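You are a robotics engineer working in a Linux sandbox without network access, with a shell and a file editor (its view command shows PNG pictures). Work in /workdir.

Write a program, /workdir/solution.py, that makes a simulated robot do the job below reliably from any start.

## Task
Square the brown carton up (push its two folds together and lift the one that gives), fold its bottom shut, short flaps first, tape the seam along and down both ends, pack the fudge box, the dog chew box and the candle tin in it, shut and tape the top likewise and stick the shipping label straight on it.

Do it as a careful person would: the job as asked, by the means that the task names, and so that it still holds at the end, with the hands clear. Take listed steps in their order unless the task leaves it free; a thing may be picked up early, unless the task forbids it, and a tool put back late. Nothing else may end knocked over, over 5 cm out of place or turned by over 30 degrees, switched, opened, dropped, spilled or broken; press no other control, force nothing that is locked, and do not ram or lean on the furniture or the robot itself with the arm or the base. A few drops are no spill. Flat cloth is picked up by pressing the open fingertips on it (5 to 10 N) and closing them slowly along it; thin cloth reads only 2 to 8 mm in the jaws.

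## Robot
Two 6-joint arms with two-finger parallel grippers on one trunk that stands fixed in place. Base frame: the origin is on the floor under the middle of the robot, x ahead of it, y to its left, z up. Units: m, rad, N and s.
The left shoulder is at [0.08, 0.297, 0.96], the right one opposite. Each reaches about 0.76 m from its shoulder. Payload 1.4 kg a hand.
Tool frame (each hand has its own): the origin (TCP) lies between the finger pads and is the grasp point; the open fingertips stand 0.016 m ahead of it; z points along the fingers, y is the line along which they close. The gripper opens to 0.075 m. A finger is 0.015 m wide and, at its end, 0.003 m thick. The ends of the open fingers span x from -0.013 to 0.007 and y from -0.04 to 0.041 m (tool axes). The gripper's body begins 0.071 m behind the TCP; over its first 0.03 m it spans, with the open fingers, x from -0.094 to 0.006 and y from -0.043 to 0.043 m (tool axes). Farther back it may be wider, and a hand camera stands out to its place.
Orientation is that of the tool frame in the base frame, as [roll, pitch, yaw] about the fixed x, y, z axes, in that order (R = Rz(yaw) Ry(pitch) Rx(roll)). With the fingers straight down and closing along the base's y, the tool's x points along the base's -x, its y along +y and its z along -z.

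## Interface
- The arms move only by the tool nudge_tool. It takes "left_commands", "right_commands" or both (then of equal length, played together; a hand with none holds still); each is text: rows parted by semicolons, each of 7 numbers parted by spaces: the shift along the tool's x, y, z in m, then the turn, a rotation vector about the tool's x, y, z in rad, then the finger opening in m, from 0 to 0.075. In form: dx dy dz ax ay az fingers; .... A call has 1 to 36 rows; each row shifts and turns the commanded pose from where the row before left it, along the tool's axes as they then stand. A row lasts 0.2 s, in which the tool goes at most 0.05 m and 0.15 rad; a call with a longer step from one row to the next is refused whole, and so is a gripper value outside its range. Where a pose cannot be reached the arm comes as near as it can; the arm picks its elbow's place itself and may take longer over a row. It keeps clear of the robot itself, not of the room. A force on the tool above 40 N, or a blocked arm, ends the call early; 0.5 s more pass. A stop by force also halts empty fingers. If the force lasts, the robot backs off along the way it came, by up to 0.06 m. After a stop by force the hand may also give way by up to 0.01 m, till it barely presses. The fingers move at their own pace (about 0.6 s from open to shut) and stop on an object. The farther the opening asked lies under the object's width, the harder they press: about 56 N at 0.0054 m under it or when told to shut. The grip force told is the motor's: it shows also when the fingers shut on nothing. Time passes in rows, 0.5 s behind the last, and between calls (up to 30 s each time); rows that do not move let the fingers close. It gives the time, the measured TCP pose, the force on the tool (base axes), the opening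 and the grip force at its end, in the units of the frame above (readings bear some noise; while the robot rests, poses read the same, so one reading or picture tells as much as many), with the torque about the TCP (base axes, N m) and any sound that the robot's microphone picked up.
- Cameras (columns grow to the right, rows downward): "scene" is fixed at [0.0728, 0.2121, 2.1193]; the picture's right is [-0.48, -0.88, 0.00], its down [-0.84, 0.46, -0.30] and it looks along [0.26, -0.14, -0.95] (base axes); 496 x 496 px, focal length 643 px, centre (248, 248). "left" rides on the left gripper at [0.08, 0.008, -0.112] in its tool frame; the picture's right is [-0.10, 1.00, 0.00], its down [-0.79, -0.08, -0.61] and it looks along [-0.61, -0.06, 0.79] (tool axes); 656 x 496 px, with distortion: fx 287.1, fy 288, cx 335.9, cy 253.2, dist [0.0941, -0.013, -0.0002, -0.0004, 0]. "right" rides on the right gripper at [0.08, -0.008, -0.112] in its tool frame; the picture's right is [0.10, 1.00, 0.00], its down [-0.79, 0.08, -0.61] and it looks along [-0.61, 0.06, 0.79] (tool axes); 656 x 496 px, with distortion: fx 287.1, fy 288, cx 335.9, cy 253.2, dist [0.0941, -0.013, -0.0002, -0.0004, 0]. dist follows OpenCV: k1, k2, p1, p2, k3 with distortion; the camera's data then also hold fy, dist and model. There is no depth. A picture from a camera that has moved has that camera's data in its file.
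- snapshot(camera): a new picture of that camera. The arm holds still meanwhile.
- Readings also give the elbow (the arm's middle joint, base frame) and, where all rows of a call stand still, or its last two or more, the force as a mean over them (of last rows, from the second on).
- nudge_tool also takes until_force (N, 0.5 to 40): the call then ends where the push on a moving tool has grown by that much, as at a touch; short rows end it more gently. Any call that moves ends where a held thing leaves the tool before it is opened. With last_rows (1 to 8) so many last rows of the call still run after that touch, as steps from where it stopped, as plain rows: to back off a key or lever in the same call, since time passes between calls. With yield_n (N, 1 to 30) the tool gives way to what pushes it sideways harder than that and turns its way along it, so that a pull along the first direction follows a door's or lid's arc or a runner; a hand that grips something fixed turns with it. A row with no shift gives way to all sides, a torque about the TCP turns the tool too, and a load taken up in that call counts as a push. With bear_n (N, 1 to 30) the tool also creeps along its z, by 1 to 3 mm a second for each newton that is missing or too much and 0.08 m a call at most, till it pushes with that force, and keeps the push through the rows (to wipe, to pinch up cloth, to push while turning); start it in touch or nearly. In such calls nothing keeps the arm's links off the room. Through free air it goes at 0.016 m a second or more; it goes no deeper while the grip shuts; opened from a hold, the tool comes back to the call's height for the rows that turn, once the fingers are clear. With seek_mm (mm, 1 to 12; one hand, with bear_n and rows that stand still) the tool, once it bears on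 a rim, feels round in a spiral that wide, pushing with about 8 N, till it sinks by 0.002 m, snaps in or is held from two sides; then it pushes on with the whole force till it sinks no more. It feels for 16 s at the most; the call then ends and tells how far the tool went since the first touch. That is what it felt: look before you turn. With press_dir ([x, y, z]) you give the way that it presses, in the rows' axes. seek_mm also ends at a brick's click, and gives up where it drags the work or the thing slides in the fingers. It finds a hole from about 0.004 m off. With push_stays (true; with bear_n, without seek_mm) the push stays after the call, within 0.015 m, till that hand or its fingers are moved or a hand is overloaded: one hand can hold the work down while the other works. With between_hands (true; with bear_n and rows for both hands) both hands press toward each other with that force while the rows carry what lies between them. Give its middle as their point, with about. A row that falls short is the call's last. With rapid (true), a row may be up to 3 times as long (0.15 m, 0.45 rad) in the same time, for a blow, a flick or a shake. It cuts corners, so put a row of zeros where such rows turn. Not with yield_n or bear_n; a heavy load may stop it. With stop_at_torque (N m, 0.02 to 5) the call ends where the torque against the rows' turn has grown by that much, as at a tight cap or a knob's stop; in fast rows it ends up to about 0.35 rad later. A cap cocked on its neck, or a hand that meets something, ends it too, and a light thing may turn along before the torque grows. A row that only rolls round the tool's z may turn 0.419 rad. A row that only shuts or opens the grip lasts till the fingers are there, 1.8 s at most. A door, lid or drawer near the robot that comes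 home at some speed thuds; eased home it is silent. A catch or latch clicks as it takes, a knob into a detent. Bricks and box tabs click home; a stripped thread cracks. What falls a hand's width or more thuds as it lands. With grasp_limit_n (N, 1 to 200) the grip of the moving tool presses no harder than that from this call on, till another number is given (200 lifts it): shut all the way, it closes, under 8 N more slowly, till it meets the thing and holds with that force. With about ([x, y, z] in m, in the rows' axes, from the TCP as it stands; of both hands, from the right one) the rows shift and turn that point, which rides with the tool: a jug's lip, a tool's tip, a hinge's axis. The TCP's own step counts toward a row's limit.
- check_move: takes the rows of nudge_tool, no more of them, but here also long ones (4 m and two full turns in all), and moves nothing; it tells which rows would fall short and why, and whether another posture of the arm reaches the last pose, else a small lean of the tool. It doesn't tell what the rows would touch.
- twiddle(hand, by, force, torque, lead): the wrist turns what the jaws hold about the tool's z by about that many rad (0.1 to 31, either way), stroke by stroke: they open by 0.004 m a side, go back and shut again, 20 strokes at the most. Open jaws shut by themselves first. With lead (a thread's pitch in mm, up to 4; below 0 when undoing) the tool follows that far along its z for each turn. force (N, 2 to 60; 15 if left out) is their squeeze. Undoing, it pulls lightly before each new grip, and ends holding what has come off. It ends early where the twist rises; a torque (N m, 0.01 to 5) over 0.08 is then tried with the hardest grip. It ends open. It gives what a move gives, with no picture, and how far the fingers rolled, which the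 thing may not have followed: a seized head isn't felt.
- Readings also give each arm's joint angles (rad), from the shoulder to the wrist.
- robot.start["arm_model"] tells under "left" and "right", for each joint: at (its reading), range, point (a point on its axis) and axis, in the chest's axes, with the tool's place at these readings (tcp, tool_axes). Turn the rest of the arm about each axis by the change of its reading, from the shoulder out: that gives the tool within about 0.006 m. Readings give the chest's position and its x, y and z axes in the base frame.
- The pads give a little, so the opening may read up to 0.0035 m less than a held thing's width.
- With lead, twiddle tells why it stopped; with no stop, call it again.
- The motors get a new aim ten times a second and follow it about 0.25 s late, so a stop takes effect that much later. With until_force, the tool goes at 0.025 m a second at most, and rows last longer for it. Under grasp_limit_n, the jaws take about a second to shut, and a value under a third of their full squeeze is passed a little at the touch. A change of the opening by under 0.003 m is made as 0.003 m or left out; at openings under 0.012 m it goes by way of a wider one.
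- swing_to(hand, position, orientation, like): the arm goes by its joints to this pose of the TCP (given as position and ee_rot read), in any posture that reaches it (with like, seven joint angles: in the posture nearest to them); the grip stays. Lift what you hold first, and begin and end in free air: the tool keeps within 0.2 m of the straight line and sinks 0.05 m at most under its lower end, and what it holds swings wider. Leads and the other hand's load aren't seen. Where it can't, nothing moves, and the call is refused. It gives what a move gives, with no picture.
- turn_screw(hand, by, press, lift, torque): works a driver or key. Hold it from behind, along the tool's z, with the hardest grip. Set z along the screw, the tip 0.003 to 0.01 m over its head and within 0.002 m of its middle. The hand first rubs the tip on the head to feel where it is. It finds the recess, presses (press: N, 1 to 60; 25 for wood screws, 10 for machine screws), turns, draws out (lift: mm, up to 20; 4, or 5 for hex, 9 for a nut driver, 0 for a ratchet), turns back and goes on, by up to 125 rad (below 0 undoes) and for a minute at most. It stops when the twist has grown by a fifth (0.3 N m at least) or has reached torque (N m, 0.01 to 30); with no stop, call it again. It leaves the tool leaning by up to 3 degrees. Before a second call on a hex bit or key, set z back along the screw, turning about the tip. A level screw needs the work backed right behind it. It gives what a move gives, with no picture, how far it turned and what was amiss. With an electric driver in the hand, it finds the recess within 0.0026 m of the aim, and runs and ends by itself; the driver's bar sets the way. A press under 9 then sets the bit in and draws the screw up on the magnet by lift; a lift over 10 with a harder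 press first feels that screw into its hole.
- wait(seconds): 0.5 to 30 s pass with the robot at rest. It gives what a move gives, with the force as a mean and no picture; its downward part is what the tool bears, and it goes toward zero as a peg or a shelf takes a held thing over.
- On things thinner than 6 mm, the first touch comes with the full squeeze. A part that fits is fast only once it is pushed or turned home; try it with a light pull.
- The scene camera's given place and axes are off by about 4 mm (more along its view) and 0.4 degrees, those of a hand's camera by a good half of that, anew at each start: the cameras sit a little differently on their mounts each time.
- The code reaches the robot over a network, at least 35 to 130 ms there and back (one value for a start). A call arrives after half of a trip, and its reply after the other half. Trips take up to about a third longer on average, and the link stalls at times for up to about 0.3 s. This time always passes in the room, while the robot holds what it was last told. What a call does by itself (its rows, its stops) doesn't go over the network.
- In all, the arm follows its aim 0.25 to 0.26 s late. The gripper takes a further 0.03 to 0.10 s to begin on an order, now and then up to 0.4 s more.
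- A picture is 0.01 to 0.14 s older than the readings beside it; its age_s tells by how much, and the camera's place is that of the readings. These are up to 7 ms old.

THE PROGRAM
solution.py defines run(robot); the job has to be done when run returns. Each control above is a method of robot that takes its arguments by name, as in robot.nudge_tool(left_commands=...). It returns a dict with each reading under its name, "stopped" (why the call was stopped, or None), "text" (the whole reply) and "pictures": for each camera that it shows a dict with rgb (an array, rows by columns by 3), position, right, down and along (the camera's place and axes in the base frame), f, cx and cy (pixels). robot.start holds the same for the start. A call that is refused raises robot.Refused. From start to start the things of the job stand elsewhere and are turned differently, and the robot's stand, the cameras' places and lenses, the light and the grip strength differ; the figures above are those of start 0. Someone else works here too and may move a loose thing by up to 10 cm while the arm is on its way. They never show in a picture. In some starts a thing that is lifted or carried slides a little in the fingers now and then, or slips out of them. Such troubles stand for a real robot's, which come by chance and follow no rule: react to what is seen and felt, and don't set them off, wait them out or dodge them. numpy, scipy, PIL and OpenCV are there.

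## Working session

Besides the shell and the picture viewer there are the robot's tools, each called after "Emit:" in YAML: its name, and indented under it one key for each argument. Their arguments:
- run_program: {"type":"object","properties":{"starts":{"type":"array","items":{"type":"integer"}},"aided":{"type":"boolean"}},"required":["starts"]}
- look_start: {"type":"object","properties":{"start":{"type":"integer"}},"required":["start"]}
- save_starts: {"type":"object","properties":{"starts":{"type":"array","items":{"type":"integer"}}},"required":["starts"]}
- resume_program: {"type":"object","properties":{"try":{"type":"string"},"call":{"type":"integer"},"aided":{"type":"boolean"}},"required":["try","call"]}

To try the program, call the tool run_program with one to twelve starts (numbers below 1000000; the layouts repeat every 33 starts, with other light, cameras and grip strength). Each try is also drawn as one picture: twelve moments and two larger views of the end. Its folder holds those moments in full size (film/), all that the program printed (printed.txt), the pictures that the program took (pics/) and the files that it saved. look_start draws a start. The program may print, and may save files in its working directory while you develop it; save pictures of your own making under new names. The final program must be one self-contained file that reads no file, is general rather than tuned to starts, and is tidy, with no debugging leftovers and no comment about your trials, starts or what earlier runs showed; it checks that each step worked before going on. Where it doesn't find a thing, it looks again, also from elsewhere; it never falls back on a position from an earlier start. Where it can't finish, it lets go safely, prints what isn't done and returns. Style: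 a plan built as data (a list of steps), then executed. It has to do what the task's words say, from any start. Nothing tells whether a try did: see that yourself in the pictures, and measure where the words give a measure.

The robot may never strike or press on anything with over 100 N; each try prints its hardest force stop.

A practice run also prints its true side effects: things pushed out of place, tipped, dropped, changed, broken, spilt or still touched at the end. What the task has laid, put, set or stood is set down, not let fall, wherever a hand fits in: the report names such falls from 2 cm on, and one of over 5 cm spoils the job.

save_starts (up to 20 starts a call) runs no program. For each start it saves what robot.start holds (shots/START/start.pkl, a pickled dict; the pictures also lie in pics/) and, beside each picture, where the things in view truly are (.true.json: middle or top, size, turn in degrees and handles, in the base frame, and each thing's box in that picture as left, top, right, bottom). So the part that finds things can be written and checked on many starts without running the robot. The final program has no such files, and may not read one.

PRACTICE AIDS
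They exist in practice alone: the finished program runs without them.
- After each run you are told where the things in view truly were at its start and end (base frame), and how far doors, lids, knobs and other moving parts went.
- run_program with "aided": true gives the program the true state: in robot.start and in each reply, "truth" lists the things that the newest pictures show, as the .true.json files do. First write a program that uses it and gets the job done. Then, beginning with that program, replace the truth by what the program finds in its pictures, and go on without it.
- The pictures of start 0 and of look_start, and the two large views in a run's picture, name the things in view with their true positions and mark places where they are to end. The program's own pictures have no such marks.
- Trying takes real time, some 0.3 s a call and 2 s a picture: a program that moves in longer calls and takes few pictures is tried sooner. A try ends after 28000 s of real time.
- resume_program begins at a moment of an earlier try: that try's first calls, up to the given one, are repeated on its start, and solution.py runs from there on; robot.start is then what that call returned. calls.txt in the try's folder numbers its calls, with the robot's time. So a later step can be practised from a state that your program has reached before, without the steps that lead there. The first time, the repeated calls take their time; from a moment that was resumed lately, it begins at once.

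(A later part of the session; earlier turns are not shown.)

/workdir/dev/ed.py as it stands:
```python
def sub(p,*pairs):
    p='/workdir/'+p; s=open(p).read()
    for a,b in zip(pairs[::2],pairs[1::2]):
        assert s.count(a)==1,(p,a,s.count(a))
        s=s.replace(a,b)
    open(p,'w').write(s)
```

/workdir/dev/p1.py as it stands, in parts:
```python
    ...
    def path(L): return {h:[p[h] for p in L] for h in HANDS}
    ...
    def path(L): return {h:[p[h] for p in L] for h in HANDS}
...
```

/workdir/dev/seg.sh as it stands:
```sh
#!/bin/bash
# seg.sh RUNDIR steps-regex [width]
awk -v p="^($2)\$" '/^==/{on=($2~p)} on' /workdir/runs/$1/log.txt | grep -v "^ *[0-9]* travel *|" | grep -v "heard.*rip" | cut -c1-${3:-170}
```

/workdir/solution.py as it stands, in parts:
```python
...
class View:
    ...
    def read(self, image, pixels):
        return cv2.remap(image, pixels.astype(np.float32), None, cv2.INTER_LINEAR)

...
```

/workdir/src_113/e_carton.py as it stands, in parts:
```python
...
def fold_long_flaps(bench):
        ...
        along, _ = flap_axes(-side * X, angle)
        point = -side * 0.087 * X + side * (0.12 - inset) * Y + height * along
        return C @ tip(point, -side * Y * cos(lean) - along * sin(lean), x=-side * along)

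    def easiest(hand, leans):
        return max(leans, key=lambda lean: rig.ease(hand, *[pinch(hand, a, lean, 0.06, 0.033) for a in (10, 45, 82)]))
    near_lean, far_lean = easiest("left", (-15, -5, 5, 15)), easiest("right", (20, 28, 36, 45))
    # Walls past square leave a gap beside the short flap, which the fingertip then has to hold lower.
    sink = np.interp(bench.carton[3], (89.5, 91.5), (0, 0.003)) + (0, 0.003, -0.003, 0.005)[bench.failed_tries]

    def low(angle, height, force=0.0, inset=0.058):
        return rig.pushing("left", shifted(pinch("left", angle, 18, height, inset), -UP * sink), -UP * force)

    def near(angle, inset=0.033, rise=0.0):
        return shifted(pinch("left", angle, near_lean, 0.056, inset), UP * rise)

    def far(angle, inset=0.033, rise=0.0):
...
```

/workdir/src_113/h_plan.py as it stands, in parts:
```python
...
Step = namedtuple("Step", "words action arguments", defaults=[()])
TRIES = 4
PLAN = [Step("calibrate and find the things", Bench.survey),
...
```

View /workdir/v/a.png

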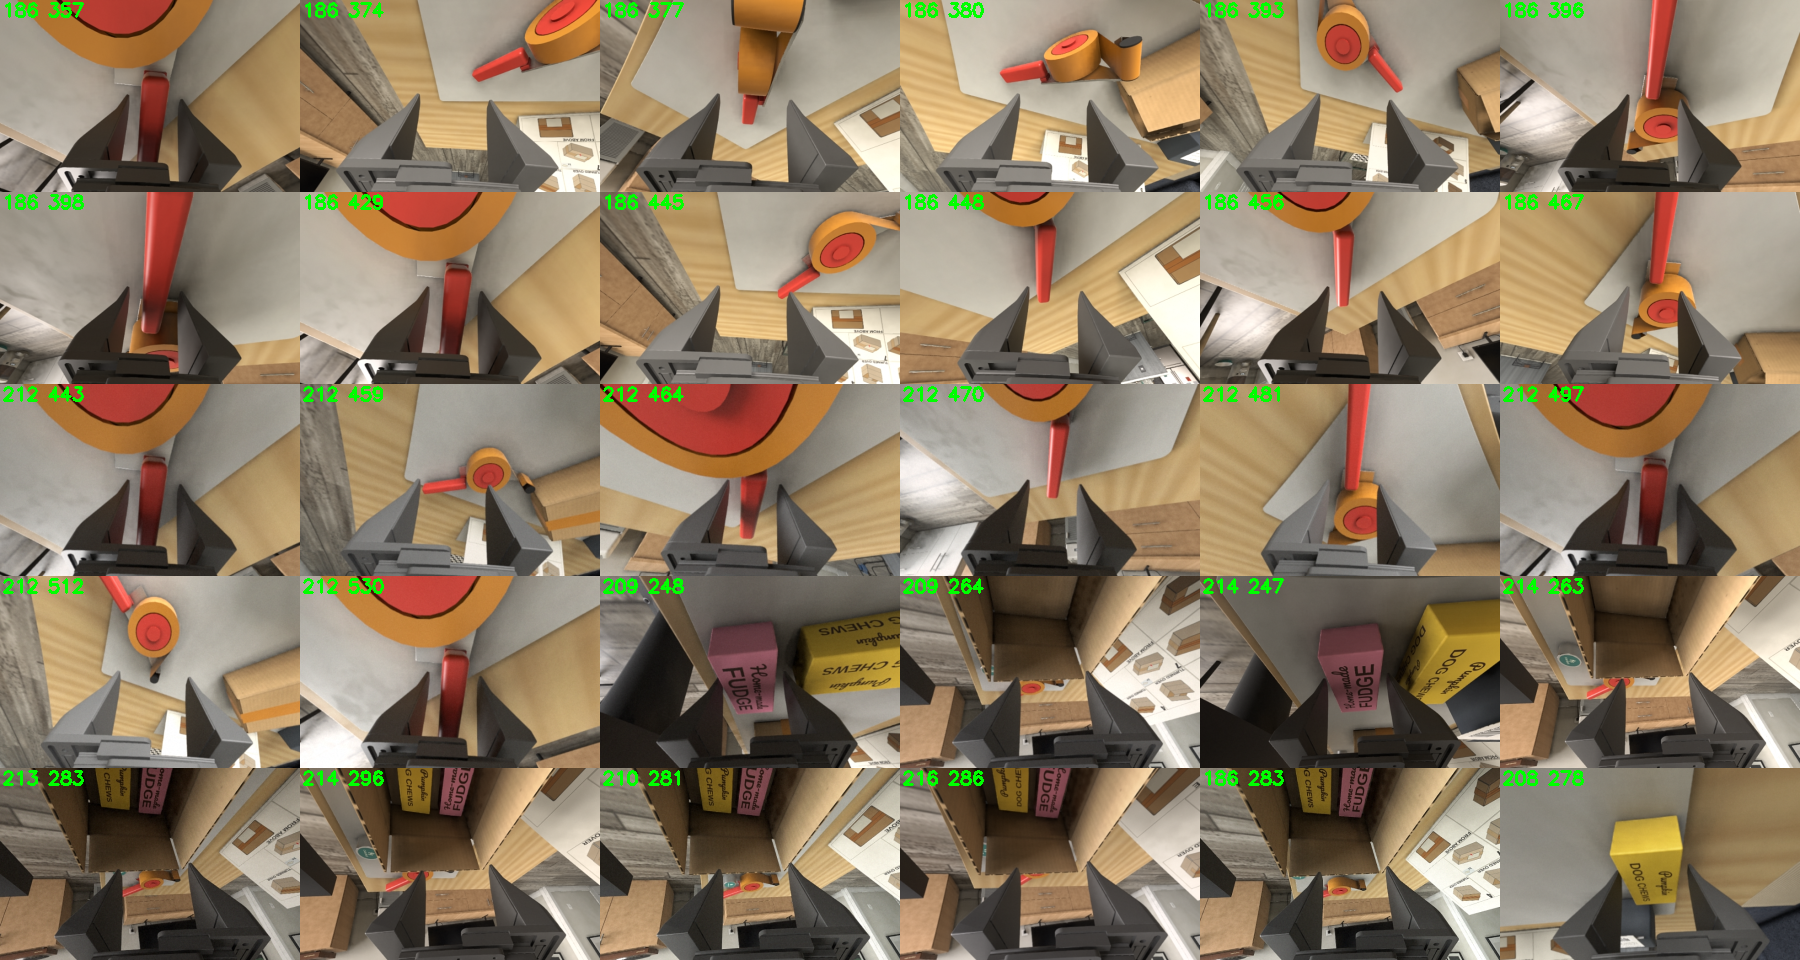

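```bash
cd /workdir; grep -H TROUBLE runs/10[5-9]_*/log.txt runs/11[0-2]_*/log.txt | grep -i "between the fingers\|askew\|not where\|not in the carton" | sed 's/runs\///; s/\/log.txt:/ /' | cut -c1-150; for s in 186 212; do grep -n "" runs/113_start$s/calls.txt | sed -n '315,324p;398,407p' | cut -d: -f2- | tr '\n' ';'; echo; done
```

```text
315 628.3 s snapshot;316 636.6 s nudge_tool;317 636.7 s snapshot;318 638.9 s nudge_tool;319 639.0 s snapshot;320 640.1 s nudge_tool;321 642.3 s nudge_tool;322 648.7 s nudge_tool;323 650.9 s wait;324 652.1 s nudge_tool;398 800.7 s nudge_tool;399 800.8 s snapshot;400 800.9 s snapshot;401 801.1 s snapshot;402 804.6 s nudge_tool;403 808.7 s nudge_tool;404 808.8 s snapshot;405 811.5 s nudge_tool;406 819.5 s nudge_tool;407 819.6 s snapshot;
315 644.9 s snapshot;316 645.0 s snapshot;317 645.2 s snapshot;318 647.8 s nudge_tool;319 649.2 s nudge_tool;320 651.5 s nudge_tool;321 655.0 s nudge_tool;322 658.1 s nudge_tool;323 660.6 s nudge_tool;324 660.7 s snapshot;398 801.4 s snapshot;399 809.6 s nudge_tool;400 809.8 s snapshot;401 812.1 s nudge_tool;402 812.3 s snapshot;403 813.6 s nudge_tool;404 815.8 s nudge_tool;405 820.1 s nudge_tool;406 822.2 s wait;407 823.3 s nudge_tool;
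```

```bash
cd /workdir; for f in runs/09[3-9]_*/log.txt runs/10[0-9]_*/log.txt runs/11[0-2]_*/log.txt; do awk -v f=$f '/^=+ ?[0-9]+|^STEP|^step|^--/ {st=$0} /TROUBLE/ {print f, "|", substr(st,1,40), "|", substr($0,1,110)}' $f; done | grep -i "gun\|fingers\|tape" | sed 's/runs\///; s/\/log.txt//' | tail -40; sed -n 1,70p dev/wrap.py | grep -n "TROUBLE\|step" | head; dev/seg.sh 112_start168 "19" 170 | head -40
```

```text
101_start28 | == 13 pack the dog chew box |   TROUBLE the dog chew box is not between the fingers
101_start30 | == 9 tape the bottom |   TROUBLE the tape covers only [0. 1. 1.] of right end, seam and left end
101_start30 | == 9 tape the bottom |   TROUBLE the tape covers only [0. 1. 1.] of right end, seam and left end
101_start30 | == 9 tape the bottom |   TROUBLE the tape covers only [0. 1. 1.] of right end, seam and left end
101_start32 | == 9 tape the bottom |   TROUBLE the tape covers only [0. 1. 1.] of right end, seam and left end
101_start32 | == 9 tape the bottom |   TROUBLE the tape covers only [0. 1. 1.] of right end, seam and left end
101_start32 | == 9 tape the bottom |   TROUBLE the tape covers only [0. 1. 1.] of right end, seam and left end
101_start35 | == 9 tape the bottom |   TROUBLE the tape covers only [0. 1. 1.] of right end, seam and left end
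101_start35 | == 9 tape the bottom |   TROUBLE the tape covers only [0. 1. 1.] of right end, seam and left end
101_start35 | == 9 tape the bottom |   TROUBLE the tape covers only [0. 1. 1.] of right end, seam and left end
101_start39 | == 9 tape the bottom |   TROUBLE the tape covers only [0. 1. 1.] of right end, seam and left end
101_start39 | == 9 tape the bottom |   TROUBLE the tape covers only [0. 1. 1.] of right end, seam and left end
101_start39 | == 9 tape the bottom |   TROUBLE the tape covers only [0. 1. 1.] of right end, seam and left end
101_start41 | == 9 tape the bottom |   TROUBLE the tape covers only [0. 1. 1.] of right end, seam and left end
101_start41 | == 9 tape the bottom |   TROUBLE the tape covers only [0. 1. 1.] of right end, seam and left end
101_start41 | == 9 tape the bottom |   TROUBLE the tape covers only [0. 1. 1.] of right end, seam and left end
101_start45 | == 9 tape the bottom |   TROUBLE the tape covers only [0. 1. 1.] of right end, seam and left end
101_start45 | == 9 tape the bottom |   TROUBLE the tape covers only [0. 1. 1.] of right end, seam and left end
101_start45 | == 9 tape the bottom |   TROUBLE the tape covers only [0. 1. 1.] of right end, seam and left end
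101_start52 | == 9 tape the bottom |   TROUBLE the tape covers only [0.   0.95 1.  ] of right end, seam and left end
101_start52 | == 9 tape the bottom |   TROUBLE the tape covers only [0. 1. 1.] of right end, seam and left end
101_start52 | == 9 tape the bottom |   TROUBLE the tape covers only [0. 1. 1.] of right end, seam and left end
101_start64 | == 9 tape the bottom |   TROUBLE the tape covers only [0. 1. 1.] of right end, seam and left end
101_start64 | == 9 tape the bottom |   TROUBLE the tape covers only [0. 1. 1.] of right end, seam and left end
101_start64 | == 9 tape the bottom |   TROUBLE the tape covers only [0. 1. 1.] of right end, seam and left end
102_start25 | == 9 tape the bottom |   TROUBLE the tape gun does not lie still
102_start25 | == 9 tape the bottom |   TROUBLE the tape gun does not lie still
102_start25 | == 9 tape the bottom |   TROUBLE the tape gun does not lie still
103_start25 | == 19 tape the top |   TROUBLE the tape gun sits askew in the fingers
105_start107 | == 19 tape the top |   TROUBLE the tape does not run along the seam and down both ends
110_start155 | == 9 tape the bottom |   TROUBLE the tape does not run along the seam and down both ends
110_start155 | == 9 tape the bottom |   TROUBLE a move was cut short: stopped in row 8 (right hand): the held thing left the tool; the commanded pos
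112_start168 | == 19 tape the top |   TROUBLE a move was cut short: stopped in row 7 (right hand): the held thing left the tool; the commanded pos
112_start168 | == 19 tape the top |   TROUBLE the hand has no room at the tape gun
112_start168 | == 19 tape the top |   TROUBLE the hand has no room at the tape gun
112_start168 | == 19 tape the top |   TROUBLE the hand has no room at the tape gun
112_start186 | == 19 tape the top |   TROUBLE a move was cut short: stopped in row 8 (right hand): the held thing left the tool; the commanded pos
112_start186 | == 19 tape the top |   TROUBLE the hand has no room at the tape gun
112_start186 | == 19 tape the top |   TROUBLE the hand has no room at the tape gun
112_start186 | == 19 tape the top |   TROUBLE the hand has no room at the tape gun
== 19 tape the top
   303 hold_s |l e-1,0,1 w75 z931
   304 hold_s bt=63 ft=64 lt=88 rt=88 |l e10,-11,25 w75 z880
   305 hold_s bt=90 ft=90 lt=90 rt=90 |l e31,-34,59 w54 z854
  #38 carton 420,-108,52,92,96,94,91,83 s0.60 d0.2 err -3,-4,-1,1,6,3,1,-7
   311 travel Do[437,-160,775 y-36 t0] |r e2,-2,-1 w55 z827
  #39 tap 401,-462,43 s0.78 d0.3 err -1,-5,0
   313 pick |r e1,-2,1 w55 z754
  #40 tap 400,-462,43 s0.86 d0.2 err -1,-5,0
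   315 pick G[398,-457,777 y44 t0] Do[437,-161,775 y-36 t0] |r e2,-2,0 w22 z753
   316 take_g G[391,-462,904 y44 t4] |r e-6,-5,-19 w22 z884
  TROUBLE a move was cut short: stopped in row 7 (right hand): the held thing left the tool; the commanded pose is now the measured one
   317 take_g G[422,-562,774 y93 t7] bt=85 ft=86 |r e0,0,0 w0 z952
   319 let_go C[468,-35,800 y-37 t90] bt=53 ft=52 lt=88 rt=88 |l e19,-22,62 w67 z926 |r e0,0,0 w35 z952
   320 let_go |l e10,-14,58 w67 z996 |r e1,0,-3 w35 z1024
  #41 carton 423,-109,53,90,90,98,92,56 s0.71 d0.4 err 0,-5,0,0,3,45,4,4
  #42 tap 423,-575,90 s0.70 d0.5 err -6,-11,-3
  TROUBLE the hand has no room at the tape gun
   333 let_go |l e0,1,0 w75 z1067 |r e0,0,0 w75 z1066
   334 let_go |l e1,1,-3 w75 z1141 |r e1,-1,-3 w75 z1141
  #43 carton 423,-109,53,90,90,97,92,60 s0.72 d0.4 err 0,-4,0,0,3,44,5,7
  TROUBLE the hand has no room at the tape gun
   343 let_go |l e0,0,0 w75 z1037 |r e0,0,0 w75 z1045
   344 let_go |l e-2,0,0 w75 z1112 |r e2,1,-3 w75 z1116
  #44 carton 423,-109,53,90,90,97,93,61 s0.72 d0.4 err 0,-5,0,0,3,44,5,9
  TROUBLE the hand has no room at the tape gun
   353 let_go |l e1,1,0 w75 z1036 |r e0,-1,1 w75 z1043
   354 let_go |l e1,-1,0 w75 z1111 |r e2,0,-4 w75 z1113
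  #45 carton 423,-109,53,90,90,97,92,60 s0.73 d0.4 err 0,-4,0,0,3,44,5,8
   361 END t678 cpu4
```

```bash
cd /workdir; sed -n 178,192p src/e_carton.py; python3 - <<'E'
import sys; sys.path.insert(0,'dev')
from ed import sub
sub('src/h_plan.py','TRIES = 4','TRIES = 7')
sub('src/e_carton.py','(0, 0.003, -0.003, 0.005)[bench.failed_tries]','(0, 0.003, -0.003, 0.005)[bench.failed_tries % 4]')
E
cp -r src src_114; dev/mk.sh final; cp solution.py final_114.py; diff final_113.py solution.py; grep -n "#" solution.py | cut -c1-170; awk '{ if (length($0)>m) m=length($0) } END {print "longest line", m}' solution.py
python3 - <<'E'
import ast,re
s=open('/workdir/solution.py').read(); t=ast.parse(s)
names=[n.name for n in ast.walk(t) if isinstance(n,(ast.FunctionDef,ast.ClassDef))]+[x.id for n in t.body if isinstance(n,ast.Assign) for g in n.targets for x in ast.walk(g) if isinstance(x,ast.Name)]
print('unused:',[n for n in set(names) if len(re.findall(r'\b%s\b'%n,s))<2])
E
```

```text
    def pinch(hand, angle, lean, height, inset):
        side = SIDE[hand]
        along, _ = flap_axes(-side * X, angle)
        point = -side * 0.087 * X + side * (0.12 - inset) * Y + height * along
        return C @ tip(point, -side * Y * cos(lean) - along * sin(lean), x=-side * along)

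    def easiest(hand, leans):
        return max(leans, key=lambda lean: rig.ease(hand, *[pinch(hand, a, lean, 0.06, 0.033) for a in (10, 45, 82)]))
    near_lean, far_lean = easiest("left", (-15, -5, 5, 15)), easiest("right", (20, 28, 36, 45))
    # Walls past square leave a gap beside the short flap, which the fingertip then has to hold lower.
    sink = np.interp(bench.carton[3], (89.5, 91.5), (0, 0.003)) + (0, 0.003, -0.003, 0.005)[bench.failed_tries]

    def low(angle, height, force=0.0, inset=0.058):
        return rig.pushing("left", shifted(pinch("left", angle, 18, height, inset), -UP * sink), -UP * force)

1858 lines
1105c1105
<     sink = np.interp(bench.carton[3], (89.5, 91.5), (0, 0.003)) + (0, 0.003, -0.003, 0.005)[bench.failed_tries]
---
>     sink = np.interp(bench.carton[3], (89.5, 91.5), (0, 0.003)) + (0, 0.003, -0.003, 0.005)[bench.failed_tries % 4]
1784c1784
< TRIES = 4
---
> TRIES = 7
25:# ---------------------------------------------------------------- geometry
140:# ---------------------------------------------------------------- arms
362:# ---------------------------------------------------------------- pictures
458:# ---------------------------------------------------------------- fitting shapes to pictures
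459:# A shape maps its parameters (x, y, heading and more) to convex pieces, listed by their colour.
565:# ---------------------------------------------------------------- the things
585:# The carton's own y runs along its seams to the left. Its fourth parameter is the angle between its walls.
617:# A thing is seen by its coloured pieces, which lie mostly at one level; width is that of its grip.
654:# ---------------------------------------------------------------- calibration
710:# ---------------------------------------------------------------- what the robot knows of the bench
920:# ---------------------------------------------------------------- handling the carton
1104:    # Walls past square leave a gap beside the short flap, which the fingertip then has to hold lower.
1238:# ---------------------------------------------------------------- handling the goods and the tape gun
1240:# Lean is that of the fingers on the thing; with a tilt the hand keeps off the wall beside the thing's berth.
1573:# ---------------------------------------------------------------- taping and labelling
1574:# A stage of the tape gun's way: its speed (m a row), and points with the roller's place along the seam and
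1575:# above the top, the gun's tilt, and the force of the carton on the roller along the seam and upward.
1781:# ---------------------------------------------------------------- the plan
longest line 136
unused: ['__call__']
```

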